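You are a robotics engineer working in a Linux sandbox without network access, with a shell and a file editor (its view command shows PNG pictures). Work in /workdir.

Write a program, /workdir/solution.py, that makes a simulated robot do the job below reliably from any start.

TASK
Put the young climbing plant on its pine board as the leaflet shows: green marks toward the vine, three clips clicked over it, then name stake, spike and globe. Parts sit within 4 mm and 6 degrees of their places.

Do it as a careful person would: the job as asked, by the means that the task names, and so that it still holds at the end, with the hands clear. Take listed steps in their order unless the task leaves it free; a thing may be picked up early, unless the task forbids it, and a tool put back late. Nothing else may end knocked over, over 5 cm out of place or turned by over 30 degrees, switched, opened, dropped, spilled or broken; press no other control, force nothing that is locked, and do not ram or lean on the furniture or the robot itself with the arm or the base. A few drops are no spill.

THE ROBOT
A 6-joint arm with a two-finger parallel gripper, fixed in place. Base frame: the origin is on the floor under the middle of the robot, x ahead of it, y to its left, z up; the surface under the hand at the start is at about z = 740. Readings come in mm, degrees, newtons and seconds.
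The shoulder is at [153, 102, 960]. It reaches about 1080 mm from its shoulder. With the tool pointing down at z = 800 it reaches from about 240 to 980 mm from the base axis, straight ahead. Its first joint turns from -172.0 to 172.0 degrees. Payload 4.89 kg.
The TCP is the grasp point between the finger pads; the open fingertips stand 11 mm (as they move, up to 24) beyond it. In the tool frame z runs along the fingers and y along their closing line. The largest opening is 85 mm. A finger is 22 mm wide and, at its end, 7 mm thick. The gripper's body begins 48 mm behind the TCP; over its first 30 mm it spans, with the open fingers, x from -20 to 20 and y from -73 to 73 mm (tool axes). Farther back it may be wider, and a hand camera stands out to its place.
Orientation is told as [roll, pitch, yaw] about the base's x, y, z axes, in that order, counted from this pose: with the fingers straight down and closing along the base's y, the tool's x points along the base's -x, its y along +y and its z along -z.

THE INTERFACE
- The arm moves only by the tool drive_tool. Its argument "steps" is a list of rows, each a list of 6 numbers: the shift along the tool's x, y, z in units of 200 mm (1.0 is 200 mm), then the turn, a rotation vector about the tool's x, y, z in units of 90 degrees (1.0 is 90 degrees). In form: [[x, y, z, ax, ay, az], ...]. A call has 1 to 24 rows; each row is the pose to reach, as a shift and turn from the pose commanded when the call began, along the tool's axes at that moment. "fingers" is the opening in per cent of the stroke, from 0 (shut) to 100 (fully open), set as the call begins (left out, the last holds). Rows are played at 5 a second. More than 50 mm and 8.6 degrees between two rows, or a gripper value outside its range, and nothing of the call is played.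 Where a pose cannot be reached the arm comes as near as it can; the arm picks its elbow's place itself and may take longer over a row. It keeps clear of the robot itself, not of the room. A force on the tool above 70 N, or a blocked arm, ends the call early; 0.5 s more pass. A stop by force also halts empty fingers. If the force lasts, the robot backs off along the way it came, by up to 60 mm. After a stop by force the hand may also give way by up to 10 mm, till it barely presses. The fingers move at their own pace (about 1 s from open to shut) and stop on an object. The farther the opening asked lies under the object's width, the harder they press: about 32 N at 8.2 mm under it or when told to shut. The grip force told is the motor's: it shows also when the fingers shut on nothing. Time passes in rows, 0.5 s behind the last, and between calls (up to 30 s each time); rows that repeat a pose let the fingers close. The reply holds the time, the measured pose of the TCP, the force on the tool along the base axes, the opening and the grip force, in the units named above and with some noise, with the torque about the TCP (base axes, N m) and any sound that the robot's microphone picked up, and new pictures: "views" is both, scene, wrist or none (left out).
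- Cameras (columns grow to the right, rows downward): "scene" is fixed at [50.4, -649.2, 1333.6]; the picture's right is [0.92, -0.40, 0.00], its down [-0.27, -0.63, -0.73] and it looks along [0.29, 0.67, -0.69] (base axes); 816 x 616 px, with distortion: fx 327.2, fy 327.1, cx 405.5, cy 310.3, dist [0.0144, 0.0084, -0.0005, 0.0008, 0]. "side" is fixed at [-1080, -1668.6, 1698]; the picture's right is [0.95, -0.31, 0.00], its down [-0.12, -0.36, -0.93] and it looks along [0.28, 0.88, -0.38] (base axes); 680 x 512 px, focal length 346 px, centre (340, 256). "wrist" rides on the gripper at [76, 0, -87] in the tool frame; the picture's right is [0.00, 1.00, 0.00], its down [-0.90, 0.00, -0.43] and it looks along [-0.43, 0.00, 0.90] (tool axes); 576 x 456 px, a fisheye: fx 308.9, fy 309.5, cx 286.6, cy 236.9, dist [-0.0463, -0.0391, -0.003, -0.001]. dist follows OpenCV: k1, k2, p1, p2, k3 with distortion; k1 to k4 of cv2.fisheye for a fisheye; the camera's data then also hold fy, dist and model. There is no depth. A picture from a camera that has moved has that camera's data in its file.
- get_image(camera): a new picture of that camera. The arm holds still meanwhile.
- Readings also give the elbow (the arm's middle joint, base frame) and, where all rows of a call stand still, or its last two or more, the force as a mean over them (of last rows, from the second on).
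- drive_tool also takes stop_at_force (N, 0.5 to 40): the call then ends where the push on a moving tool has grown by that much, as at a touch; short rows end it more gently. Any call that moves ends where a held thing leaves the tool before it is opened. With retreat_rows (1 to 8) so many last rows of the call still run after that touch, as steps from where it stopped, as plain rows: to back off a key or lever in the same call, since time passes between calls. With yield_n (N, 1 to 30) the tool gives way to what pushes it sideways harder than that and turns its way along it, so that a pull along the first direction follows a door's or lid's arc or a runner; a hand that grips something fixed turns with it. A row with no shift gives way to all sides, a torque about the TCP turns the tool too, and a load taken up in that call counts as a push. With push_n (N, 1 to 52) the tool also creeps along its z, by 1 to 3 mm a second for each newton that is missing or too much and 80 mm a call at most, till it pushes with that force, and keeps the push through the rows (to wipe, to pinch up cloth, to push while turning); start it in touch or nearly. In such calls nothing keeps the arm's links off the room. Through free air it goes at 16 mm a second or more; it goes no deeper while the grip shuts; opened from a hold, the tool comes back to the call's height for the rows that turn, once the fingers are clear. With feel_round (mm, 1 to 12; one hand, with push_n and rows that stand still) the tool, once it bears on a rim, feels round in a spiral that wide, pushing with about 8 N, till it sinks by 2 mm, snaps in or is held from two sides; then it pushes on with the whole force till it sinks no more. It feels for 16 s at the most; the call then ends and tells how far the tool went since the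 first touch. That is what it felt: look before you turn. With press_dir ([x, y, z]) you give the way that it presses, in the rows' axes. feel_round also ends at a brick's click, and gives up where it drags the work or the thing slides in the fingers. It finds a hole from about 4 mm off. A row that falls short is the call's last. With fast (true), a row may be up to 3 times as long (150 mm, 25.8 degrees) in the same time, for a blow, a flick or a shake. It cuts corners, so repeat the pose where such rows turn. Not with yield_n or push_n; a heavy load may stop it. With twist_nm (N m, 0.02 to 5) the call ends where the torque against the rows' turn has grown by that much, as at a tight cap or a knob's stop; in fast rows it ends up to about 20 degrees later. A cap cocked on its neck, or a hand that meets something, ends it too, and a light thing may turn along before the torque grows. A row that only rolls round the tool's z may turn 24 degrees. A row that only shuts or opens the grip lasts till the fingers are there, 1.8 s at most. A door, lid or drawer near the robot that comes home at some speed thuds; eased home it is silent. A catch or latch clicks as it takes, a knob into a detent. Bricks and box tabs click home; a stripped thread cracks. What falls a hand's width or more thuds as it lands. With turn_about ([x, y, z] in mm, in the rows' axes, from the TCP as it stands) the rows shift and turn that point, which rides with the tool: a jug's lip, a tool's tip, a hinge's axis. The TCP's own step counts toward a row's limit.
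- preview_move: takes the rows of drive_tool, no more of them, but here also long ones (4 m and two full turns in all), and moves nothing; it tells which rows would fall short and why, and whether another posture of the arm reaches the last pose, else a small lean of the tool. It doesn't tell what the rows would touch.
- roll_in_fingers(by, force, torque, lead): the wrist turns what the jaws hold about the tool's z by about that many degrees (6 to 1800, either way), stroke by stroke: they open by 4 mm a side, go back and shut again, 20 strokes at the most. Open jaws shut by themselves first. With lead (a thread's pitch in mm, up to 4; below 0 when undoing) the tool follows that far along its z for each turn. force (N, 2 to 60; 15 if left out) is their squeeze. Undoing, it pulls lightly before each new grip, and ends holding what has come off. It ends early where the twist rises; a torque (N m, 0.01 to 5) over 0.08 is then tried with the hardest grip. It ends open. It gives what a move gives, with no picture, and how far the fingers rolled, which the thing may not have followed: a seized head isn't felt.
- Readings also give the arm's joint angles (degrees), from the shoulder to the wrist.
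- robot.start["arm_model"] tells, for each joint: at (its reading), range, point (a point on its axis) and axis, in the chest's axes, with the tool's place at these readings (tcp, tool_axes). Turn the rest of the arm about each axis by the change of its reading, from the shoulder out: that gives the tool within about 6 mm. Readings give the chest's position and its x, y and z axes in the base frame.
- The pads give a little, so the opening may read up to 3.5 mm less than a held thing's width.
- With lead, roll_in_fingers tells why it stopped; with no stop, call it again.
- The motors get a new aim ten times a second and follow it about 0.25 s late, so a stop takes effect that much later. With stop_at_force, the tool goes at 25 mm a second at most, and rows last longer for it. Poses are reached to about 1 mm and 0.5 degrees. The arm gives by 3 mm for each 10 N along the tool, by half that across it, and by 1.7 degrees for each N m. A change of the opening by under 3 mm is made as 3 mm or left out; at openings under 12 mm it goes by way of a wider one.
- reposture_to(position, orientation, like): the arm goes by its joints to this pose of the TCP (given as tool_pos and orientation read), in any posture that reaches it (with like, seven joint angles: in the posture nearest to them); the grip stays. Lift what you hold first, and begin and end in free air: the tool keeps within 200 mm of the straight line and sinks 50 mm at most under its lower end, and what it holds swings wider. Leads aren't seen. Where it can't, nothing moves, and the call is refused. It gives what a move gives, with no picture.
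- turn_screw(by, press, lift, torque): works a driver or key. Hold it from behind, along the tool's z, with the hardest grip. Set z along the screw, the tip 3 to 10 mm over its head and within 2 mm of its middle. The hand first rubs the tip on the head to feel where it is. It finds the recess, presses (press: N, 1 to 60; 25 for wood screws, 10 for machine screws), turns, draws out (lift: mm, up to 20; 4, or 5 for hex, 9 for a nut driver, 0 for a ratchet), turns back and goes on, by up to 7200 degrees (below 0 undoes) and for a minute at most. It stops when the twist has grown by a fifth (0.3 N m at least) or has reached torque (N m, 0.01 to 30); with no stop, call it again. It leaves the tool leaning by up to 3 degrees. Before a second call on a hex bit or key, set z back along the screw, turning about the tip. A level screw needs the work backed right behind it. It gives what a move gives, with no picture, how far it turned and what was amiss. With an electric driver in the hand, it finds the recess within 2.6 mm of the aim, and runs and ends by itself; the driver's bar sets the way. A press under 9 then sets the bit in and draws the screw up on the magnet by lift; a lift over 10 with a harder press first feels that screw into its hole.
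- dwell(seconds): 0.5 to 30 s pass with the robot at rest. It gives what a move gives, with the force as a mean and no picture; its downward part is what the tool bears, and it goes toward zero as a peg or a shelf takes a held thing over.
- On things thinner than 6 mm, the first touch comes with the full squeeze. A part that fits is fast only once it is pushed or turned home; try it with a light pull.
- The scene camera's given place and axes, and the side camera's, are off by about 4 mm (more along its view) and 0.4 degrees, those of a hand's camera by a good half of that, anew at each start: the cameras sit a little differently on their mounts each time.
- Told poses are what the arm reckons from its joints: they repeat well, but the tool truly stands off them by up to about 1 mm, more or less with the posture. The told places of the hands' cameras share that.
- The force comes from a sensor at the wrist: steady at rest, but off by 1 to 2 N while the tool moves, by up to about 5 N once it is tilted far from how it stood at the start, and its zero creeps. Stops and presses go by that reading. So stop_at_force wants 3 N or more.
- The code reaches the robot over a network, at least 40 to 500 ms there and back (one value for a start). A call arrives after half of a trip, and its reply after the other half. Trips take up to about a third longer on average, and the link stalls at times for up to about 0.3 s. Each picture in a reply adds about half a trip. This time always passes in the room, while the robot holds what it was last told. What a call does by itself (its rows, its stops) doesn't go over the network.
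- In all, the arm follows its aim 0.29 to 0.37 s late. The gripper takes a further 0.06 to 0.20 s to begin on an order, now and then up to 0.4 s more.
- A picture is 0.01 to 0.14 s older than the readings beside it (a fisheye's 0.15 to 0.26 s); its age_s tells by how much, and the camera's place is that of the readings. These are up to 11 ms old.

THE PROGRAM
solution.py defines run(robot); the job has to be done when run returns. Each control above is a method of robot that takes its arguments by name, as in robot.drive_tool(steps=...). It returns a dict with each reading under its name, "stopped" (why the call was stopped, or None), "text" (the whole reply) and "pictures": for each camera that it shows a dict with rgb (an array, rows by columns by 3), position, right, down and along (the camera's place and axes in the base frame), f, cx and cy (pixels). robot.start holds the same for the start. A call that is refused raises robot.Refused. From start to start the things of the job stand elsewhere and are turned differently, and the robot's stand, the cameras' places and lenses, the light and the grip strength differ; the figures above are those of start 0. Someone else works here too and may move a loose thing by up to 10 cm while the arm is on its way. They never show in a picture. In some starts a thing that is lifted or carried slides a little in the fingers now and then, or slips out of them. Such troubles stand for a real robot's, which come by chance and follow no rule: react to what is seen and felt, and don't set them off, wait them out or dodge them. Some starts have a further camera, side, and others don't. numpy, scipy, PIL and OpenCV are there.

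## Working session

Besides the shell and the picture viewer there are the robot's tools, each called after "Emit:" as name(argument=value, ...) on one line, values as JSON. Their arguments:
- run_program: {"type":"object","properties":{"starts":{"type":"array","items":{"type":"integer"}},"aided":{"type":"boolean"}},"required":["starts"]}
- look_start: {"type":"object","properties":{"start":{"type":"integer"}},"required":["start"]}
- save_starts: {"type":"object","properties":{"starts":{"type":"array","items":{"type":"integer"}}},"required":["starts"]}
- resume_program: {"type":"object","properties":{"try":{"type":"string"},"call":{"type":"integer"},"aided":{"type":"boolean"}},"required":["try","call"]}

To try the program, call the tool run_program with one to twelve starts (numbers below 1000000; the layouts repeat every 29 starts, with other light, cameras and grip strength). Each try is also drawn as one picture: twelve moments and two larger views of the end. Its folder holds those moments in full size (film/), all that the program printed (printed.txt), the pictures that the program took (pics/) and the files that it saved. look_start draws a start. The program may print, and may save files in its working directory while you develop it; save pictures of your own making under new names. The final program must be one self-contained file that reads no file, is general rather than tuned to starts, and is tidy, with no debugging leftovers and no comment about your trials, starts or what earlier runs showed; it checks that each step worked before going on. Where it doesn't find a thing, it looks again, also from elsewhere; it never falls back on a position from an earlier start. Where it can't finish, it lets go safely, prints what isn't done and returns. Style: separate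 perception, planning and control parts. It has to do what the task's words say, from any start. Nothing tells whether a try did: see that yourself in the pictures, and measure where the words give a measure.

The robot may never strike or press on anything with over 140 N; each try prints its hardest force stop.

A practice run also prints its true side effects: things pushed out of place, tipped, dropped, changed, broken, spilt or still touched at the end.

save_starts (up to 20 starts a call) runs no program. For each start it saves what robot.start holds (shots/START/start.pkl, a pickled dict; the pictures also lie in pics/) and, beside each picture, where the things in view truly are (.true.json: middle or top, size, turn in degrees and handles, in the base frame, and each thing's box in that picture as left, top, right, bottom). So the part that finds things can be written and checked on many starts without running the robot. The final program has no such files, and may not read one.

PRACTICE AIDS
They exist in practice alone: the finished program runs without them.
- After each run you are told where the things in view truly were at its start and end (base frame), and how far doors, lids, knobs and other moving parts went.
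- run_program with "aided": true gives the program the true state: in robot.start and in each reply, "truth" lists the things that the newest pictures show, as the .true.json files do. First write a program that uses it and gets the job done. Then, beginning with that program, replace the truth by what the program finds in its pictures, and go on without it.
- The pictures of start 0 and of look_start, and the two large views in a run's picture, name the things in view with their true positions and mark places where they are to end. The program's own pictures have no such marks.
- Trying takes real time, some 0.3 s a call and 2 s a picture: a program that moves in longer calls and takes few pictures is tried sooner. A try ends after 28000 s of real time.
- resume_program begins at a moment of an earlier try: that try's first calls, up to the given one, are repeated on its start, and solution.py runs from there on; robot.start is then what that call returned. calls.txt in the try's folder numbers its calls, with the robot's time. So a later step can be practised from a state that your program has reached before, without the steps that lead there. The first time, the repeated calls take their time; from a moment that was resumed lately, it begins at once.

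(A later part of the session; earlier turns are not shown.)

```bash
cd /workdir; cat dev/cam0.py; cat dev/cal1.py; cat dev/ls2.py; cat dev/m.py
```

```text
import numpy as np, cv2, pickle
from scipy.spatial.transform import Rotation as Rot
class Cam:
    def __init__(s,d,mount=None):
        s.d=d; s.rgb=d['rgb']; s.p=np.array(d['position'],float); R=np.array([d['right'],d['down'],d['along']],float).T
        u,_,vt=np.linalg.svd(R); s.R=u@vt
        if mount is not None:
            s.p=s.p+s.R@mount[:3]; s.R=s.R@Rot.from_rotvec(np.radians(mount[3:])).as_matrix()
        s.f=np.array([d['f'],d.get('fy',d['f'])]); s.c=np.array([d['cx'],d['cy']]); s.k=np.array(d.get('dist',[0]*5),float); s.fish=d.get('model')=='fisheye'
    def proj(s,P):
        P=np.asarray(P,float); q=(P-s.p)@s.R
        if s.fish:
            r=np.hypot(q[...,0],q[...,1])+1e-9; t=np.arctan2(r,q[...,2]); t2=t*t; k=s.k
            td=t*(1+t2*(k[0]+t2*(k[1]+t2*(k[2]+t2*k[3]))))
            return q[...,:2]*(td/r)[...,None]*s.f+s.c
        x=q[...,0]/q[...,2]; y=q[...,1]/q[...,2]; r2=x*x+y*y; k=s.k; g=1+r2*(k[0]+r2*(k[1]+r2*k[4]))
        return np.stack([x*g+2*k[2]*x*y+k[3]*(r2+2*x*x),y*g+k[2]*(r2+2*y*y)+2*k[3]*x*y],-1)*s.f+s.c
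    def ray(s,uv):
        m=(np.asarray(uv,float)-s.c)/s.f; td=np.linalg.norm(m,axis=-1)+1e-9; t=td.copy(); k=s.k
        for _ in range(12):
            t2=t*t; t=td/(1+t2*(k[0]+t2*(k[1]+t2*(k[2]+t2*k[3]))))
        q=np.concatenate([m*(np.sin(t)/td)[...,None],np.cos(t)[...,None]],-1)
        return q@s.R.T
    def hit(s,uv,z):
        r=s.ray(uv); return s.p+r*((z-s.p[2])/r[...,2])[...,None]
    def ortho(s,o,ex,ey,half,res):
        a=np.arange(-half[0],half[0]+1e-6,res); b=np.arange(-half[1],half[1]+1e-6,res)
        P=np.array(o,float)+a[None,:,None]*np.array(ex,float)+b[:,None,None]*np.array(ey,float)
        uv=s.proj(P).astype(np.float32)
        return cv2.remap(s.rgb,uv[...,0],uv[...,1],cv2.INTER_CUBIC)
def load(f,mount=None): return Cam(pickle.load(open(f,'rb')),mount)
def grid(im,half,res,step=10):
    im=np.ascontiguousarray(im[:,:,::-1]).copy(); ov=im.copy()
    for a in range(-int(half[0]//step)*step,int(half[0])+1,step):
        x=int(round((a+half[0])/res)); cv2.line(ov,(x,0),(x,im.shape[0]),(255,255,0),1); cv2.putText(im,str(a),(x+2,12),0,0.38,(0,255,255),1); cv2.putText(ov,str(a),(x+2,12),0,0.38,(0,255,255),1)
    for b in range(-int(half[1]//step)*step,int(half[1])+1,step):
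        y=int(round((b+half[1])/res)); cv2.line(ov,(0,y),(im.shape[1],y),(255,255,0),1); cv2.putText(im,str(b),(2,y-2),0,0.38,(0,255,255),1); cv2.putText(ov,str(b),(2,y-2),0,0.38,(0,255,255),1)
    return cv2.addWeighted(im,0.7,ov,0.3,0)
import sys; sys.path.insert(0,'dev')
from cam0 import *
from scipy.optimize import least_squares
D=sys.argv[1]
cams=[load(f'{D}/pot{k}.pkl') for k in range(9)]
o=np.array([581,-280,861.]); res=0.4; H=(80,80)
ort=[cv2.cvtColor(c.ortho(o,[1,0,0],[0,1,0],H,res),cv2.COLOR_RGB2GRAY) for c in cams]
m=np.zeros_like(ort[0]); cv2.circle(m,(200,200),int(64/res),255,-1)
pts=cv2.goodFeaturesToTrack(ort[0],150,0.05,10,mask=m)
def w(p): return o+np.c_[p*res-80,np.zeros(len(p))]
obs=[]
for i,c in enumerate(cams):
    q,st,err=cv2.calcOpticalFlowPyrLK(ort[0],ort[i],pts,None,winSize=(21,21),maxLevel=3)
    b,st2,_=cv2.calcOpticalFlowPyrLK(ort[i],ort[0],q,None,winSize=(21,21),maxLevel=3)
    ok=(st[:,0]>0)&(np.linalg.norm(b-pts,axis=2)[:,0]<0.7)
    print(i,ok.sum(),np.median(q-pts,axis=0)*res)
    obs.append((ok,c.proj(w(q[:,0]))))
def solve(mount):
    cs=[Cam(c.d,mount) for c in cams]
    A=np.zeros((len(pts),3,3)); b=np.zeros((len(pts),3))
    for c,(ok,uv) in zip(cs,obs):
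        r=c.ray(uv); M=(np.eye(3)-r[:,:,None]*r[:,None,:])*ok[:,None,None]; A+=M; b+=M@c.p
    X=np.linalg.solve(A+1e-9*np.eye(3),b[...,None])[...,0]
    good=sum(ok.astype(int) for ok,_ in obs)>=7
    return X[good],[ (c.proj(X)-uv)[ok&good] for c,(ok,uv) in zip(cs,obs)]
f=lambda m: np.r_[np.concatenate(solve(m)[1]).ravel(), m[:3]/2.5*1,m[3:]/0.25*1]
r=least_squares(f,np.zeros(6),loss='soft_l1',f_scale=0.5,diff_step=None,x_scale=1)
print(r.x); X,e=solve(r.x); print('z',np.percentile(X[:,2],[5,25,50,75,95]))
for k in e: print(k.mean(0).round(2),k.std(0).round(2))
np.save('dev/mount0.npy',r.x)
cs=[Cam(c.d,r.x) for c in cams]
from scipy.spatial.transform import Rotation as Rot
f=np.array([np.cos(np.radians(-1)),np.sin(np.radians(-1)),0]); l=np.cross([0,0,1],f)
for z in (857,859):
  im=np.hstack([grid(cs[i].ortho([581,-280,z],-l,-f,(80,80),0.2),(80,80),0.2) for i in (0,6)])
  cv2.imwrite(f'v/p{z}.png',im)
import json,pickle,sys,numpy as np
for s in range(0,40):
    T={}
    for cam in ['side','wrist','scene']:
        try: th=json.load(open(f'shots/{s}/pics/000_{cam}.true.json'))['things']
        except: continue
        for t in th:
            T[(t['name'],tuple(t['centre']))]=t
    L=list(T.values())
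    g=lambda n:[t for t in L if n in t['name']]
    b=g('pine board')[0]
    o=f"{s:2d} board {b['centre'][:2]} y{b['yaw']:.0f} "
    for n in ['nursery','climbing','name stake','spike','globe','kit board','leaflet']:
        x=g(n)
        o+=f"| {n[:5]} "+(f"{int(x[0]['centre'][0])},{int(x[0]['centre'][1])},{int(x[0]['centre'][2])} y{x[0]['yaw']:.0f} t{x[0]['tilt']}" if x else '-')
    print(o)
    print('      clips',[(*map(int,t['centre']),int(t['yaw']),t['tilt']) for t in g('clip')])
import sys,pickle,cv2,numpy as np
# m.py out cols scale files...
out,cols,sc=sys.argv[1],int(sys.argv[2]),float(sys.argv[3])
ims=[]
for f in sys.argv[4:]:
    crop=None
    if '@' in f: f,c=f.split('@'); crop=list(map(int,c.split(',')))
    im=pickle.load(open(f,'rb'))['rgb'][:,:,::-1] if f.endswith('pkl') else cv2.imread(f)
    if crop: im=im[crop[1]:crop[3],crop[0]:crop[2]]
    im=cv2.resize(np.ascontiguousarray(im),None,fx=sc,fy=sc,interpolation=cv2.INTER_CUBIC if sc>1 else cv2.INTER_AREA)
    cv2.putText(im,f.split('/')[-1][:24],(4,14),0,0.45,(255,255,0),1)
    ims.append(im)
h=max(i.shape[0] for i in ims); w=max(i.shape[1] for i in ims)
ims=[cv2.copyMakeBorder(i,0,h-i.shape[0],0,w-i.shape[1],0) for i in ims]
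while len(ims)%cols: ims.append(np.zeros_like(ims[0]))
cv2.imwrite(out,np.vstack([np.hstack(ims[i:i+cols]) for i in range(0,len(ims),cols)]))
```

View /workdir/start0/pics/000_scene.png

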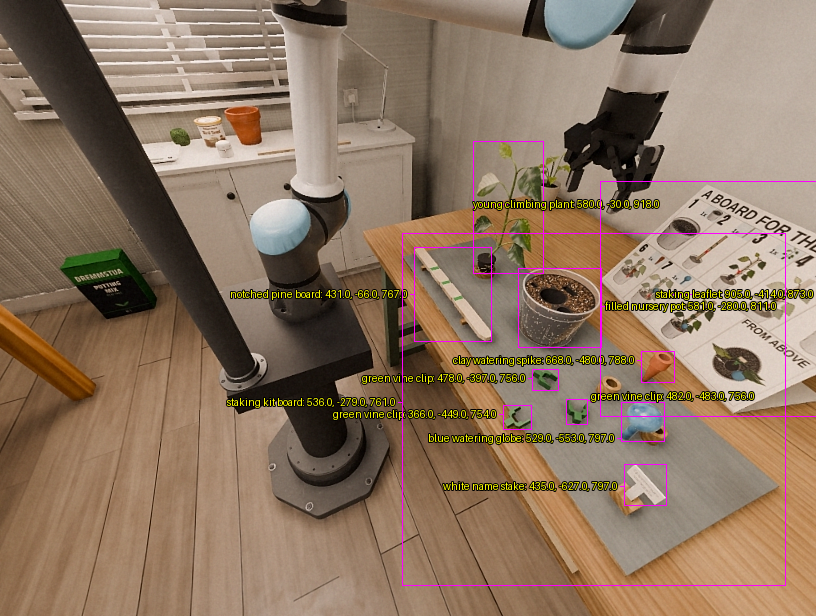

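```bash
cd /workdir; python3 dev/ls2.py | head -60; cat dev/e7.py; cat dev/e9.py; cat shots/0/pics/000_scene.true.json | head -c 5000; ls runs/008_start0 v
```

```text
 0 board [431.0, -66.0] y-1 | nurse 581,-280,811 y-91 t0| climb 580,-30,918 y-91 t0| name  435,-627,797 y-91 t3| spike 668,-480,788 y149 t0| globe 529,-553,797 y-31 t0| kit b 536,-279,761 y-91 t0| leafl 905,-414,873 y-104 t0
      clips [(478, -397, 756, -158, 90), (482, -483, 756, -44, 90), (366, -449, 754, -92, 112)]
 1 board [480.0, 125.0] y44 | nurse 784,34,811 y38 t0| climb 559,256,918 y-46 t0| name  883,-265,797 y-46 t3| spike 833,-85,788 y-22 t0| globe 978,-77,797 y-19 t0| kit b 705,50,761 y-46 t0| leafl -
      clips [(619, -83, 756, -108, 90), (889, -312, 756, 103, 90), (879, -123, 756, -48, 90)]
 2 board [433.0, 13.0] y45 | nurse 774,-78,811 y-164 t0| climb 510,146,918 y-45 t0| name  838,-373,797 y-45 t3| spike 585,-175,788 y84 t0| globe 896,-190,797 y61 t0| kit b 658,-59,761 y-45 t0| leafl -
      clips [(790, -277, 756, 67, 90), (814, -414, 756, 107, 90), (734, -355, 756, 28, 90)]
 3 board [494.0, -23.0] y43 | nurse 750,-71,811 y-47 t0| climb 575,107,918 y-47 t0| name  889,-421,797 y-47 t3| spike 724,-247,788 y-77 t0| globe 1012,-259,797 y-60 t0| kit b -| leafl -
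      clips [(834, -290, 756, 177, 90), (826, -434, 756, 152, 90), (857, -125, 756, 171, 90)]
 4 board [469.0, 30.0] y47 | nurse 750,17,811 y151 t0| climb 540,166,918 y-43 t0| name  893,-336,797 y-43 t3| spike 558,-117,788 y123 t0| globe 977,-239,797 y144 t0| kit b 698,-32,761 y-43 t0| leafl -
      clips [(954, -84, 756, -118, 90), (802, -313, 756, 47, 90), (847, -379, 756, 159, 90)]
 5 board [438.0, 14.0] y45 | nurse 697,-25,811 y-45 t0| climb 515,147,918 y-45 t0| name  847,-369,797 y-45 t3| spike 799,-98,788 y156 t0| globe 977,-310,797 y99 t0| kit b -| leafl -
      clips [(698, -287, 756, -72, 90), (532, 8, 756, -76, 90), (724, -360, 752, 45, 90)]
 6 board [489.0, 28.0] y45 | nurse 764,0,811 y-60 t0| climb 566,160,918 y-45 t0| name  896,-358,797 y-45 t3| spike 831,-245,788 y-160 t0| globe 991,-139,797 y-108 t0| kit b -| leafl -
      clips [(531, 92, 756, 109, 90), (786, -165, 756, 110, 90), (889, -62, 756, -165, 90)]
 7 board [578.0, 91.0] y0 | nurse 740,-162,811 y-19 t0| climb 727,130,918 y-90 t0| name  593,-470,797 y-90 t3| spike 579,-165,788 y159 t0| globe 688,-514,797 y46 t0| kit b 687,-120,761 y-90 t0| leafl -
      clips [(599, -530, 756, 22, 90), (621, -386, 756, -77, 90), (579, -336, 756, -170, 90)]
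 8 board [453.0, -15.0] y47 | nurse 743,-45,811 y160 t0| climb 526,120,918 y-43 t0| name  873,-387,797 y-43 t3| spike 794,-213,788 y-76 t0| globe 1008,-301,797 y-63 t0| kit b -| leafl -
      clips [(474, -91, 756, 98, 90), (800, -298, 756, 79, 90), (871, -120, 756, 96, 90)]
 9 board [581.0, 494.0] y0 | nurse 754,244,811 y166 t0| climb 729,535,918 y-90 t0| name  603,-66,797 y-90 t3| spike 537,235,788 y13 t0| globe 730,-80,797 y98 t0| kit b 693,284,761 y-90 t0| leafl -
      clips [(624, 425, 756, -48, 90), (534, 362, 756, 156, 90), (579, -136, 756, -165, 90)]
10 board [445.0, -4.0] y47 | nurse 704,-36,811 y-43 t0| climb 517,131,918 y-43 t0| name  864,-375,797 y-43 t3| spike 938,-128,788 y87 t0| globe 984,-197,797 y-164 t0| kit b 673,-68,761 y-43 t0| leafl -
      clips [(812, -226, 756, 56, 90), (786, -163, 756, -81, 90), (779, -399, 754, 106, 77)]
11 board [503.0, 8.0] y46 | nurse 798,-22,811 y10 t0| climb 578,142,918 y-44 t0| name  917,-370,797 y-44 t3| spike 915,-223,788 y64 t0| globe 954,-334,797 y133 t0| kit b 730,-60,761 y-44 t0| leafl -
      clips [(842, -376, 756, 63, 90), (699, -231, 756, -71, 90), (886, -298, 756, -25, 90)]
12 board [420.0, 50.0] y0 | nurse 599,-198,811 y-55 t0| climb 568,90,918 y-90 t0| name  438,-510,797 y-90 t3| spike 436,-454,788 y-10 t0| globe 550,-545,797 y-175 t0| kit b -| leafl -
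      clips [(674, -406, 756, -89, 90), (525, -381, 756, 20, 90), (447, -590, 753, 104, 86)]
13 board [510.0, -57.0] y44 | nurse 807,-131,811 y140 t0| climb 587,76,918 y-46 t0| name  914,-444,797 y-46 t3| spike 875,-405,788 y-24 t0| globe 1058,-270,797 y97 t0| kit b -| leafl -
      clips [(766, 4, 756, 77, 90), (852, -302, 756, 123, 90), (790, -305, 756, -72, 90)]
14 board [420.0, -50.0] y0 | nurse 575,-260,811 y-90 t0| climb 568,-10,918 y-90 t0| name  438,-610,797 y-90 t3| spike 450,-717,754 y-176 t89| globe 569,-598,797 y139 t0| kit b 530,-260,761 y-90 t0| leafl -
      clips [(478, -409, 756, -13, 90), (513, -499, 756, 96, 90), (396, -441, 756, 164, 90)]
15 board [403.0, 49.0] y45 | nurse 674,45,811 y-149 t0| climb 479,182,918 y-45 t0| name  812,-334,797 y-45 t3| spike 798,-78,788 y-110 t0| globe 847,-246,797 y-129 t0| kit b 629,-21,761 y-45 t0| leafl -
      clips [(753, -385, 754, 151, 75), (764, -229, 756, 124, 90), (877, -68, 756, 87, 90)]
16 board [330.0, 250.0] y47 | nurse 611,248,811 y168 t0| climb 401,386,918 y-43 t0| name  755,-116,797 y-43 t3| spike 659,37,788 y-104 t0| globe 836,-8,797 y152 t0| kit b 559,189,761 y-43 t0| leafl -
      clips [(738, 34, 756, 60, 90), (544, 47, 756, -53, 90), (626, -64, 756, -61, 90)]
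17 board [197.0, 533.0] y47 | nurse 456,501,811 y-43 t0| climb 270,668,918 y-43 t0| name  617,161,797 y-43 t3| spike 590,411,788 y123 t0| globe 723,190,797 y47 t0| kit b 425,468,761 y-43 t0| leafl -
      clips [(267, 539, 756, -121, 90), (308, 532, 756, 44, 90), (594, 76, 753, 138, 72)]
18 board [320.0, -350.0] y0 | nurse 510,-614,811 y9 t0| climb 468,-310,918 y-90 t0| name  338,-910,797 y-90 t3| spike 430,-761,788 y-34 t0| globe 534,-828,797 y-37 t0| kit b -| leafl -
      clips [(385, -438, 756, -89, 90), (278, -685, 756, 112, 90), (377, -708, 756, 142, 90)]
19 board [446.0, 9.0] y44 | nurse 774,-58,811 y-149 t0| climb 524,141,918 y-46 t0| name  851,-379,797 y-46 t3| spike 777,-235,788 y-34 t0| globe 966,-230,797 y145 t0| kit b -| leafl -
      clips [(837, -470, 754, -117, 94), (695, -205, 756, 21, 90), (617, -206, 756, 85, 90)]
20 board [509.0, -57.0] y45 | nurse 767,-95,811 y-45 t0| climb 586,76,918 y-45 t0| name  918,-440,797 y-45 t3| spike 663,-238,788 y-90 t0| globe 985,-275,797 y-91 t0| kit b 735,-127,761 y-45 t0| leafl -
      clips [(814, -246, 756, -68, 90), (830, -182, 756, -64, 90), (810, -378, 756, 106, 90)]
21 board [570.0, -45.0] y45 | nurse 828,-85,811 y-45 t0| climb 647,88,918 y-45 t0| name  977,-430,797 y-45 t3| spike 919,-228,788 y32 t0| globe 1004,-341,797 y119 t0| kit b 796,-117,761 y-45 t0| leafl -
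      clips [(956, -123, 756, -144, 90), (932, -457, 756, -17, 90), (845, -243, 756, 144, 90)]
22 board [420.0, 142.0] y1 | nurse 600,-106,811 y32 t0| climb 568,184,918 y-89 t0| name  448,-418,797 y-89 t3| spike 562,-284,788 y-175 t0| globe 605,-417,797 y-125 t0| kit b -| leafl -
      clips [(666, -308, 756, -126, 90), (414, -161, 756, 98, 90), (478, -377, 756, -64, 90)]
23 board [474.0, 49.0] y45 | nurse 732,11,811 y-45 t0| climb 550,182,918 y-45 t0| name  882,-334,797 y-45 t3| spike 804,-83,788 y-58 t0| globe 1016,-268,797 y-52 t0| kit b -| leafl -
      clips [(831, -234, 756, -68, 90), (630, -123, 756, -66, 90), (801, -316, 756, -116, 90)]
24 board [433.0, -6.0] y47 | nurse 714,-43,811 y140 t0| climb 506,129,918 y-43 t0| name  852,-378,797 y-43 t3| spike 782,-402,788 y-88 t0| globe 862,-225,797 y-31 t0| kit b -| leafl -
      clips [(803, -141, 756, 19, 90), (876, -433, 756, 174, 90), (648, -268, 756, -67, 90)]
25 board [459.0, 8.0] y44 | nurse 746,-59,811 y-17 t0| climb 538,139,918 y-46 t0| name  859,-384,797 y-46 t3| spike 595,-185,788 y149 t0| globe 971,-240,797 y-70 t0| kit b 683,-67,761 y-46 t0| leafl -
      clips [(638, -230, 756, 37, 90), (864, -453, 756, -126, 90), (930, -177, 756, 92, 90)]
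26 board [415.0, 42.0] y2 | nurse 583,-202,811 y138 t0| climb 561,87,918 y-88 t0| name  452,-517,797 y-88 t3| spike 572,-397,788 y4 t0| globe 527,-568,797 y133 t0| kit b 532,-164,761 y-88 t0| leafl -
      clips [(446, -422, 756, -81, 90), (490, -368, 756, 27, 90), (407, -547, 756, -168, 90)]
27 board [496.0, 23.0] y45 | nurse 760,1,811 y-127 t0| climb 572,157,918 y-45 t0| name  907,-358,797 y-45 t3| spike 908,-110,788 y-72 t0| globe 897,-227,797 y168 t0| kit b 723,-46,761 y-45 t0| leafl -
      clips [(793, -256, 756, -103, 90), (601, -155, 755, -72, 111), (794, -156, 756, -48, 90)]
28 board [332.0, 262.0] y45 | nurse 595,246,811 y28 t0| climb 409,395,918 y-45 t0| name  741,-122,797 y-45 t3| spike 671,-4,788 y36 t0| globe 862,-11,797 y81 t0| kit b -| leafl -
      clips [(794, -136, 756, -164, 90), (752, 120, 756, -105, 90), (624, 79, 756, 57, 90)]
29 board [431.0, -67.0] y-1 | nurse 581,-280,811 y-91 t0| climb 580,-30,918 y-91 t0| name  435,-627,797 y-91 t3| spike 668,-481,788 y149 t0| globe 529,-553,797 y-31 t0| kit b -| leafl -
      clips [(478, -397, 756, -158, 90), (482, -484, 756, -44, 90), (366, -450, 754, -92, 112)]
def run(robot):
    a=Arm(robot)
    pot=np.array([592.,-280,0]); ph=-1; f=hd(ph); l=hd(ph+90)
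    p0,R0_=a.p.copy(),a.R.copy()
    tgt=pot+22*f+Z*924
    a.go([480,-300,960])
    p,R=a.look(tgt,170,60,30); a.go([490,-380,990],toolR(40,35)); a.go(p-R[:,2]*30,R,hold=1); a.snap('s0')
    a.go([500,-450,1000]); a.go([700,-480,1050],toolR(20,20))
    c=np.array([905.,-414,873]); yaw=-14
    ff=hd(yaw); ll=hd(yaw+90); up=unit(ff*193+np.array([0,0,265.]))
    p,R=a.look(c-ll*140-up*85,135,yaw,28); a.go(p,R,hold=1,fingers=100); a.snap('l0')
    p,R=a.look(c-ll*50+up*50,135,yaw,28); a.go(p,R,hold=1); a.snap('l1')
    a.go([700,-480,1050],toolR(20,20)); a.go([480,-450,1000]); a.go([480,-280,960],R0_,fingers=26/85*100); a.go(p0); a.go(p0+f*39.5,step=8,hold=1); a.grip(0,6); a.show()
    for k in range(6):
        a.go(a.p-f*1.2,step=1.5,hold=2,v=True)
    tr(a,'clip','pine','nursery')
def run(robot):
    a=Arm(robot)
    ph=-1; f=hd(ph); l=hd(ph+90)
    R=toolR(ph,45)
    p=np.array([572.0,-279.6,944.5])
    a.go([520,-350,990],toolR(40,45)); a.go(p-40*f,R,fingers=26/85*100); a.go(p,step=8,hold=1); a.grip(0,6); a.show()
    for k in range(12):
        a.go(a.p-f*1.0,step=1.5,hold=2,v=True)
        if k in (3,7): tr(a,'clip','pine','nursery')
    tr(a,'clip','pine','nursery')
    a.go(a.p-f*25); a.go([500,-420,950],toolR(0,10)); a.grip(40,8); print(a.last['text'], a.last.keys())
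{"time_s": 0.0, "things": [{"name": "filled nursery pot", "centre": [581.0, -280.0, 811.0], "size": [154.0, 154.0, 125.0], "yaw": -91.0, "tilt": 0, "foot_top_z": [749.0, 874.0], "box": [518, 268, 601, 347]}, {"name": "notched pine board", "centre": [431.0, -66.0, 767.0], "size": [30.0, 400.0, 12.0], "yaw": -1.0, "tilt": 0, "foot_top_z": [761.0, 773.0], "box": [414, 247, 491, 341]}, {"name": "young climbing plant", "centre": [580.0, -30.0, 918.0], "size": [256.0, 68.0, 338.0], "yaw": -91.0, "tilt": 0, "foot_top_z": [749.0, 1087.0], "box": [473, 141, 543, 273]}, {"name": "white name stake", "centre": [435.0, -627.0, 797.0], "size": [46.0, 2.0, 88.0], "yaw": -91.0, "tilt": 3, "foot_top_z": [753.0, 841.0], "box": [624, 464, 666, 505]}, {"name": "clay watering spike", "centre": [668.0, -480.0, 788.0], "size": [30.0, 29.0, 78.0], "yaw": 149.0, "tilt": 0, "foot_top_z": [749.0, 827.0], "box": [641, 351, 674, 382]}, {"name": "blue watering globe", "centre": [529.0, -553.0, 797.0], "size": [48.0, 48.0, 96.0], "yaw": -31.0, "tilt": 0, "foot_top_z": [749.0, 845.0], "box": [621, 402, 664, 441]}, {"name": "green vine clip", "centre": [478.0, -397.0, 756.0], "size": [33.0, 14.0, 42.0], "yaw": -158.0, "tilt": 90, "foot_top_z": [749.0, 763.0], "box": [532, 369, 558, 390]}, {"name": "green vine clip", "centre": [482.0, -483.0, 756.0], "size": [33.0, 14.0, 42.0], "yaw": -44.0, "tilt": 90, "foot_top_z": [749.0, 763.0], "box": [566, 399, 587, 424]}, {"name": "green vine clip", "centre": [366.0, -449.0, 754.0], "size": [33.0, 14.0, 42.0], "yaw": -92.0, "tilt": 112, "foot_top_z": [740.0, 769.0], "box": [503, 405, 531, 429]}, {"name": "staking kit board", "centre": [536.0, -279.0, 761.0], "size": [840.0, 320.0, 43.0], "yaw": -91.0, "tilt": 0, "foot_top_z": [740.0, 783.0], "box": [402, 233, 785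, 585]}, {"name": "staking leaflet", "centre": [905.0, -414.0, 873.0], "size": [420.0, 193.0, 265.0], "yaw": -104.0, "tilt": 0, "foot_top_z": [740.0, 1005.0], "box": [600, 181, 835, 416]}]}runs/008_start0:
c4.pkl
calls.txt
film
film.png
pics
printed.txt
solution.py

v:
a.png
b.png
c.png
p857.png
p859.png
```

```bash
cd /workdir; ls runs/*/*.pkl; for r in 008 012 013; do echo == $r; cat runs/${r}_start0/printed.txt | cut -c1-230 | tail -45; done
```

```text
runs/003_start0/board1.pkl
runs/003_start0/board2.pkl
runs/003_start0/board3.pkl
runs/003_start0/clip.pkl
runs/003_start0/clip2.pkl
runs/003_start0/globe.pkl
runs/003_start0/leaf0.pkl
runs/003_start0/leaf1.pkl
runs/003_start0/leaf2.pkl
runs/003_start0/leaf3.pkl
runs/003_start0/leaf4.pkl
runs/003_start0/leaf5.pkl
runs/003_start0/leaf6.pkl
runs/003_start0/leaf_all.pkl
runs/003_start0/plant1.pkl
runs/003_start0/plant2.pkl
runs/003_start0/pot.pkl
runs/003_start0/spike.pkl
runs/003_start0/stake.pkl
runs/004_start0/clip0.pkl
runs/004_start0/clip1.pkl
runs/004_start0/globe.pkl
runs/004_start0/globe1.pkl
runs/004_start0/grip0.pkl
runs/004_start0/grip10.pkl
runs/004_start0/grip20.pkl
runs/004_start0/grip40.pkl
runs/004_start0/grip60.pkl
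runs/004_start0/grip85.pkl
runs/004_start0/plant0.pkl
runs/004_start0/plant1.pkl
runs/004_start0/plant2.pkl
runs/004_start0/plant3.pkl
runs/004_start0/plant4.pkl
runs/004_start0/pot0.pkl
runs/004_start0/pot1.pkl
runs/004_start0/pot2.pkl
runs/004_start0/pot3.pkl
runs/004_start0/pot4.pkl
runs/004_start0/pot5.pkl
runs/004_start0/pot6.pkl
runs/004_start0/pot7.pkl
runs/004_start0/pot8.pkl
runs/004_start0/spike.pkl
runs/004_start0/stake.pkl
runs/004_start0/stake1.pkl
runs/005_start0/hand1.pkl
runs/005_start0/hand2.pkl
runs/005_start0/hand3.pkl
runs/005_start0/hand4.pkl
runs/005_start0/leaf.pkl
runs/005_start0/rim0.pkl
runs/005_start0/rim1.pkl
runs/006_start0/b0.pkl
runs/006_start0/b1.pkl
runs/006_start0/b2.pkl
runs/006_start0/b3.pkl
runs/006_start0/b4.pkl
runs/006_start0/b5.pkl
runs/007_start0/c0.pkl
runs/007_start0/c1.pkl
runs/007_start0/c2.pkl
runs/007_start0/c34.pkl
runs/007_start0/c36.pkl
runs/007_start0/c37.pkl
runs/007_start0/c39.pkl
runs/007_start0/c4.pkl
runs/007_start0/p0.pkl
runs/007_start0/p1.pkl
runs/007_start0/p2.pkl
runs/007_start0/p3.pkl
runs/007_start0/p4.pkl
runs/007_start0/p5.pkl
runs/008_start0/c4.pkl
runs/009_start0/l0.pkl
runs/009_start0/l1.pkl
runs/009_start0/s0.pkl
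runs/012_start0/q0.pkl
runs/012_start0/q1.pkl
runs/012_start0/q2.pkl
== 008
 t 92.7 p [548.0, -279.0, 942.8] o [-0.3, -44.7, -0.7] F [-0.7, -4.0, -1.9] M [0.45, -0.22, 0.45] w 12.0 31.9  ['taken']
 t 95.2 p [562.7, -279.5, 944.6] o [-0.3, -44.7, -0.7] F [-0.7, -3.2, -2.0] M [0.37, -0.23, 0.37] w 12.0 31.6  ['mean force: [-0.54, -3.29, -1.82]']
 t 96.6 p [564.2, -279.0, 944.7] o [-0.3, -44.7, -0.7] F [-0.7, -3.4, -2.0] M [0.39, -0.23, 0.41] w 12.0 31.9  ['mean force: [-0.58, -3.58, -1.92]']
 t 98.0 p [565.0, -279.2, 944.8] o [-0.3, -44.7, -0.7] F [-0.8, -3.6, -2.1] M [0.4, -0.24, 0.41] w 12.0 32.2  ['mean force: [-0.75, -3.52, -2.06]']
 t 99.4 p [566.4, -279.1, 944.6] o [-0.3, -44.8, -0.7] F [-0.8, -3.7, -1.9] M [0.4, -0.25, 0.38] w 12.0 31.9  ['mean force: [-0.86, -3.54, -1.86]']
 t 100.8 p [567.3, -279.5, 944.6] o [-0.3, -44.7, -0.7] F [-0.8, -3.6, -2.2] M [0.42, -0.27, 0.42] w 12.0 32.1  ['mean force: [-0.67, -3.55, -2.21]']
 t 102.2 p [568.9, -279.2, 944.8] o [-0.3, -44.7, -0.7] F [-0.5, -3.8, -2.2] M [0.39, -0.22, 0.42] w 12.0 32.0  ['mean force: [-0.55, -3.62, -2.01]']
 t 103.6 p [569.7, -279.5, 944.7] o [-0.3, -44.7, -0.7] F [-0.9, -3.4, -1.8] M [0.41, -0.23, 0.38] w 12.0 31.4  ['mean force: [-0.86, -3.5, -2.01]']
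   truth [('green vine c', [478.0, -397.0, 756.0], -158.0, 90), ('green vine c', [599.0, -280.0, 925.0], -91.0, 90), ('green vine c', [366.0, -449.0, 754.0], -92.0, 111), ('notched pine', [615.0, -281.0, 979.0], -91.0, 89), ('fill
 t 105.3 p [571.2, -279.0, 944.7] o [-0.3, -44.7, -0.7] F [-0.9, -3.9, -1.9] M [0.41, -0.2, 0.41] w 12.0 31.6  ['mean force: [-0.75, -3.69, -1.82]']
 t 106.7 p [571.6, -279.4, 944.8] o [-0.3, -44.6, -0.7] F [-2.9, -3.4, -2.2] M [0.42, -0.13, 0.41] w 12.0 31.4  ['mean force: [-2.69, -3.12, -1.98]']
 t 108.2 p [572.8, -279.5, 945.0] o [-0.3, -44.6, -0.7] F [-3.8, -3.3, -1.9] M [0.39, -0.1, 0.4] w 12.0 31.9  ['mean force: [-3.71, -3.4, -1.67]']
 t 109.5 p [574.0, -279.1, 944.9] o [-0.3, -44.6, -0.7] F [-3.8, -3.3, -1.5] M [0.37, -0.06, 0.36] w 12.0 31.8  ['mean force: [-3.75, -3.44, -1.52]']
   truth [('green vine c', [478.0, -397.0, 756.0], -158.0, 90), ('green vine c', [603.0, -280.0, 925.0], -91.0, 90), ('green vine c', [366.0, -449.0, 754.0], -92.0, 111), ('notched pine', [618.0, -280.0, 979.0], -91.0, 89), ('fill
 t 111.2 p [575.5, -279.7, 945.3] o [-0.2, -44.5, -0.8] F [-3.7, -3.0, -2.7] M [0.4, -0.11, 0.39] w 12.0 31.4  ['mean force: [-3.61, -2.89, -2.74]']
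 t 112.7 p [576.6, -279.4, 945.1] o [-0.3, -44.5, -0.7] F [-3.9, -3.6, -1.5] M [0.4, -0.08, 0.4] w 12.0 31.6  ['mean force: [-3.82, -3.69, -1.38]']
 t 114.1 p [578.2, -278.9, 945.1] o [-0.3, -44.6, -0.7] F [-3.8, -3.7, -1.6] M [0.39, -0.11, 0.38] w 12.0 31.9  ['mean force: [-3.67, -3.76, -1.43]']
 t 115.5 p [579.4, -279.5, 945.5] o [-0.2, -44.5, -0.7] F [-3.3, -3.1, -2.8] M [0.38, -0.1, 0.39] w 12.0 31.7  ['mean force: [-3.33, -3.14, -2.79]']
 t 116.9 p [580.7, -279.5, 945.6] o [-0.3, -44.5, -0.7] F [-3.6, -3.2, -2.3] M [0.45, -0.1, 0.44] w 12.0 31.5  ['mean force: [-3.68, -3.59, -2.18]']
 t 118.3 p [581.2, -279.8, 945.7] o [-0.3, -44.6, -0.7] F [-3.7, -3.6, -2.3] M [0.45, -0.12, 0.44] w 12.0 31.4  ['mean force: [-3.7, -3.42, -2.39]']
   truth [('green vine c', [478.0, -397.0, 756.0], -158.0, 90), ('green vine c', [610.0, -280.0, 926.0], -91.0, 90), ('green vine c', [366.0, -449.0, 754.0], -92.0, 111), ('notched pine', [625.0, -280.0, 980.0], -91.0, 89), ('fill
 t 121.7 p [580.3, -279.4, 945.4] o [-0.3, -44.7, -0.7] F [-0.6, -3.6, -2.1] M [0.41, -0.25, 0.41] w 26.0 0.0  ['mean force: [-0.58, -3.7, -2.04]']
   truth [('green vine c', [478.0, -397.0, 756.0], -158.0, 90), ('green vine c', [609.0, -281.0, 924.0], -91.0, 89), ('green vine c', [366.0, -449.0, 754.0], -92.0, 111), ('notched pine', [625.0, -281.0, 979.0], -91.0, 89), ('fill
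== 012
   truth []
   truth []
   truth []
 t 57.3 p [460.5, -505.2, 776.5] o [0.2, -44.8, 45.7] F [-0.7, -3.9, -2.0] w 26.0 0.0  []
   truth []
 t 60.0 p [460.4, -505.2, 776.6] o [0.2, -44.8, 45.7] F [-0.8, -3.9, -2.0] w 12.0 31.4  ['mean force: [-0.56, -3.96, -1.96]']
   truth []
 t 67.8 p [563.9, -279.1, 944.7] o [0.2, -44.9, -1.1] F [-0.7, -3.7, -2.2] w 12.0 32.0  ['mean force: [-0.7, -3.63, -2.13]']
 t 69.2 p [564.9, -279.5, 944.6] o [0.2, -44.9, -1.1] F [-0.5, -3.6, -2.3] w 12.0 32.2  ['mean force: [-0.49, -3.64, -2.17]']
 t 70.6 p [566.3, -279.0, 944.6] o [0.2, -44.9, -1.1] F [-0.6, -3.6, -1.9] w 12.0 31.5  ['mean force: [-0.55, -3.7, -1.92]']
 t 72.0 p [567.1, -279.4, 944.4] o [0.2, -44.9, -1.1] F [-0.6, -3.7, -2.2] w 12.0 31.8  ['mean force: [-0.5, -3.61, -2.16]']
 t 73.4 p [568.1, -279.7, 944.7] o [0.2, -44.9, -1.1] F [-0.6, -3.6, -2.1] w 12.0 31.8  ['mean force: [-0.59, -3.59, -2.12]']
 t 74.8 p [568.5, -279.5, 944.8] o [0.1, -44.8, -1.2] F [-2.8, -3.7, -1.9] w 12.0 32.0  ['mean force: [-2.88, -3.74, -1.83]']
 t 76.2 p [569.9, -279.4, 945.2] o [0.2, -44.8, -1.1] F [-3.7, -3.5, -2.0] w 12.0 32.0  ['mean force: [-3.71, -3.57, -1.9]']
 t 77.6 p [569.9, -279.4, 945.1] o [0.2, -44.8, -1.1] F [-3.6, -3.6, -2.1] w 12.0 31.8  ['mean force: [-3.66, -3.64, -2.02]']
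 t 79.0 p [571.6, -279.4, 945.1] o [0.2, -44.8, -1.2] F [-3.8, -3.4, -1.6] w 12.0 32.5  ['mean force: [-3.69, -3.51, -1.76]']
 t 80.3 p [572.5, -279.8, 944.8] o [0.1, -44.8, -1.1] F [-4.1, -3.3, 0.0] w 12.0 31.5  ['mean force: [-4.05, -3.3, -0.06]']
   truth [('green vine c', [603.0, -280.0, 924.0], -91.0, 90), ('notched pine', [618.0, -280.0, 979.0], -92.0, 89), ('filled nurse', [585.0, -280.0, 812.0], -92.0, 0)]
 t 84.0 p [572.4, -279.7, 944.9] o [0.2, -44.9, -1.1] F [-0.6, -3.4, -1.7] w 26.0 0.1  ['mean force: [-0.79, -3.5, -1.77]']
   truth [('green vine c', [603.0, -280.0, 924.0], -92.0, 89), ('notched pine', [618.0, -281.0, 979.0], -91.0, 89), ('filled nurse', [585.0, -280.0, 811.0], -91.0, 0)]
 t 92.1 p [602.0, -292.4, 934.5] o [0.0, -49.9, 88.8] F [-0.7, -2.6, -3.0] w 70.4 0.0  ['mean force: [-0.73, -2.43, -3.26]']
 t 94.3 p [602.0, -292.5, 934.5] o [0.0, -49.9, 88.8] F [-0.8, -2.5, -3.0] w 46.5 0.1  ['mean force: [-0.82, -2.5, -3.08]']
 t 95.9 p [602.0, -292.5, 934.5] o [0.0, -49.9, 88.8] F [-0.9, -2.3, -3.0] w 43.2 0.1  ['mean force: [-0.83, -2.53, -3.08]']
 t 97.5 p [602.0, -292.5, 934.5] o [0.0, -49.9, 88.8] F [-0.8, -2.5, -3.2] w 42.3 5.1  ['mean force: [-0.86, -2.59, -3.03]']
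 t 99.3 p [602.0, -292.5, 934.5] o [0.0, -49.9, 88.8] F [-0.7, -2.7, -2.9] w 42.3 17.0  ['mean force: [-0.88, -2.58, -2.94]']
 t 100.9 p [602.0, -292.5, 934.5] o [0.0, -49.9, 88.8] F [-0.7, -2.7, -2.9] w 42.3 25.2  ['mean force: [-0.89, -2.62, -2.89]']
 t 102.5 p [602.0, -292.5, 934.5] o [0.0, -49.9, 88.8] F [-0.9, -2.4, -3.1] w 42.3 31.4  ['mean force: [-0.85, -2.58, -2.86]']
 t 104.1 p [602.0, -292.5, 934.5] o [0.0, -49.9, 88.8] F [-0.9, -2.6, -2.9] w 42.3 31.9  ['mean force: [-0.86, -2.57, -2.81]']
   truth [('green vine c', [603.0, -280.0, 924.0], -92.0, 89), ('notched pine', [618.0, -281.0, 979.0], -91.0, 89), ('filled nurse', [585.0, -280.0, 811.0], -91.0, 0)]
   truth [('green vine c', [602.0, -280.0, 924.0], -92.0, 89), ('notched pine', [618.0, -281.0, 979.0], -91.0, 89), ('filled nurse', [585.0, -280.0, 811.0], -91.0, 0)]
== 013
 t 117.1 p [572.3, -279.2, 944.6] o [0.1, -44.9, -0.9] F [-0.8, -3.7, -1.8] w 12.0 32.0  ['mean force: [-0.97, -3.67, -1.92]']
 t 118.5 p [571.1, -279.8, 944.4] o [0.1, -44.9, -0.9] F [-0.6, -3.6, -2.0] w 12.0 32.0  ['mean force: [-0.75, -3.64, -1.99]']
 t 119.9 p [570.1, -279.4, 944.6] o [0.1, -44.9, -0.9] F [-0.6, -3.3, -1.9] w 12.0 32.0  ['mean force: [-0.71, -3.48, -1.88]']
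 t 121.3 p [569.2, -280.0, 944.5] o [0.1, -44.9, -0.9] F [-0.5, -3.1, -2.0] w 12.0 31.9  ['mean force: [-0.45, -3.32, -1.78]']
 t 122.7 p [568.2, -279.3, 944.7] o [0.1, -44.9, -0.9] F [-0.2, -3.5, -2.0] w 12.0 32.2  ['mean force: [-0.3, -3.62, -1.94]']
   truth [('green vine c', [598.0, -280.0, 924.0], -92.0, 89), ('notched pine', [617.0, -281.0, 979.0], -91.0, 89), ('filled nurse', [585.0, -280.0, 811.0], -91.0, 0)]
 t 124.5 p [566.7, -279.8, 944.5] o [0.1, -44.9, -0.9] F [-0.4, -3.4, -1.7] w 12.0 32.0  ['mean force: [-0.33, -3.57, -1.76]']
 t 125.9 p [565.9, -279.4, 944.4] o [0.1, -44.9, -0.9] F [-0.4, -3.7, -2.0] w 12.0 32.2  ['mean force: [-0.42, -3.6, -1.87]']
 t 127.3 p [565.9, -279.4, 944.4] o [0.1, -44.9, -0.9] F [-0.4, -3.6, -1.9] w 12.0 31.4  ['mean force: [-0.41, -3.65, -1.93]']
 t 128.7 p [564.7, -279.9, 944.4] o [0.1, -44.9, -0.9] F [-0.2, -3.3, -1.7] w 12.0 31.8  ['mean force: [-0.12, -3.4, -1.75]']
   truth [('green vine c', [595.0, -281.0, 924.0], -92.0, 89), ('notched pine', [615.0, -282.0, 979.0], -91.0, 90), ('filled nurse', [585.0, -280.0, 811.0], -91.0, 0)]
 t 130.3 p [563.7, -279.5, 944.5] o [0.1, -44.9, -0.9] F [-0.3, -3.6, -1.8] w 12.0 32.1  ['mean force: [-0.1, -3.46, -1.85]']
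 t 131.8 p [562.8, -279.1, 944.5] o [0.1, -44.9, -0.9] F [-0.2, -3.4, -1.7] w 12.0 31.5  ['mean force: [-0.12, -3.28, -1.69]']
 t 133.1 p [561.5, -279.7, 944.6] o [0.1, -44.9, -0.9] F [0.0, -3.4, -1.7] w 12.0 31.3  ['mean force: [-0.27, -3.38, -1.9]']
 t 134.5 p [560.5, -279.2, 944.5] o [0.1, -44.9, -0.9] F [-0.4, -3.7, -1.9] w 12.0 31.8  ['mean force: [-0.41, -3.44, -1.86]']
   truth [('green vine c', [591.0, -280.0, 924.0], -92.0, 89), ('notched pine', [614.0, -281.0, 979.0], -91.0, 90), ('filled nurse', [585.0, -280.0, 811.0], -91.0, 0)]
time_s: 140.4
tool_pos: [500.4, -419.9, 950.8]
orientation: [0.1, -9.8, 0.0]
force: [0.3, -0.6, -0.2]
mean force: [0.3, -0.57, -0.26]
moment: [0.1, 0.05, 0.02]
grip_width: 40.0
grasp_force: 0.1
joint angles: [-59.8, 16.4, 0.0, 102.1, 123.3, 81.5, -59.4]
elbow: [125.8, -100.1, 1367.9]
joints allow a turn about the tool's z of: [230.0, -110.0]
chest position: [-0.0, 0.2, 960.0]
chest axes: [[1.0, 0.0, 0.0], [0.0, 1.0, 0.0], [0.0, 0.0, 1.0]] dict_keys(['stopped', 'text', 'time_s', 'tool_pos', 'orientation', 'force', 'mean force', 'moment', 'grip_width', 'grasp_force', 'joint angles', 'elbow', "joints allo
```

```bash
cd /workdir; python3 dev/m.py v/a.png 3 1.15 runs/003_start0/leaf1.pkl runs/003_start0/leaf2.pkl runs/003_start0/leaf3.pkl runs/003_start0/leaf4.pkl runs/003_start0/leaf5.pkl runs/003_start0/leaf6.pkl; python3 dev/m.py v/b.png 2 1.7 runs/009_start0/l0.pkl runs/009_start0/l1.pkl runs/009_start0/s0.pkl runs/005_start0/leaf.pkl
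```

```text
(no output)
```

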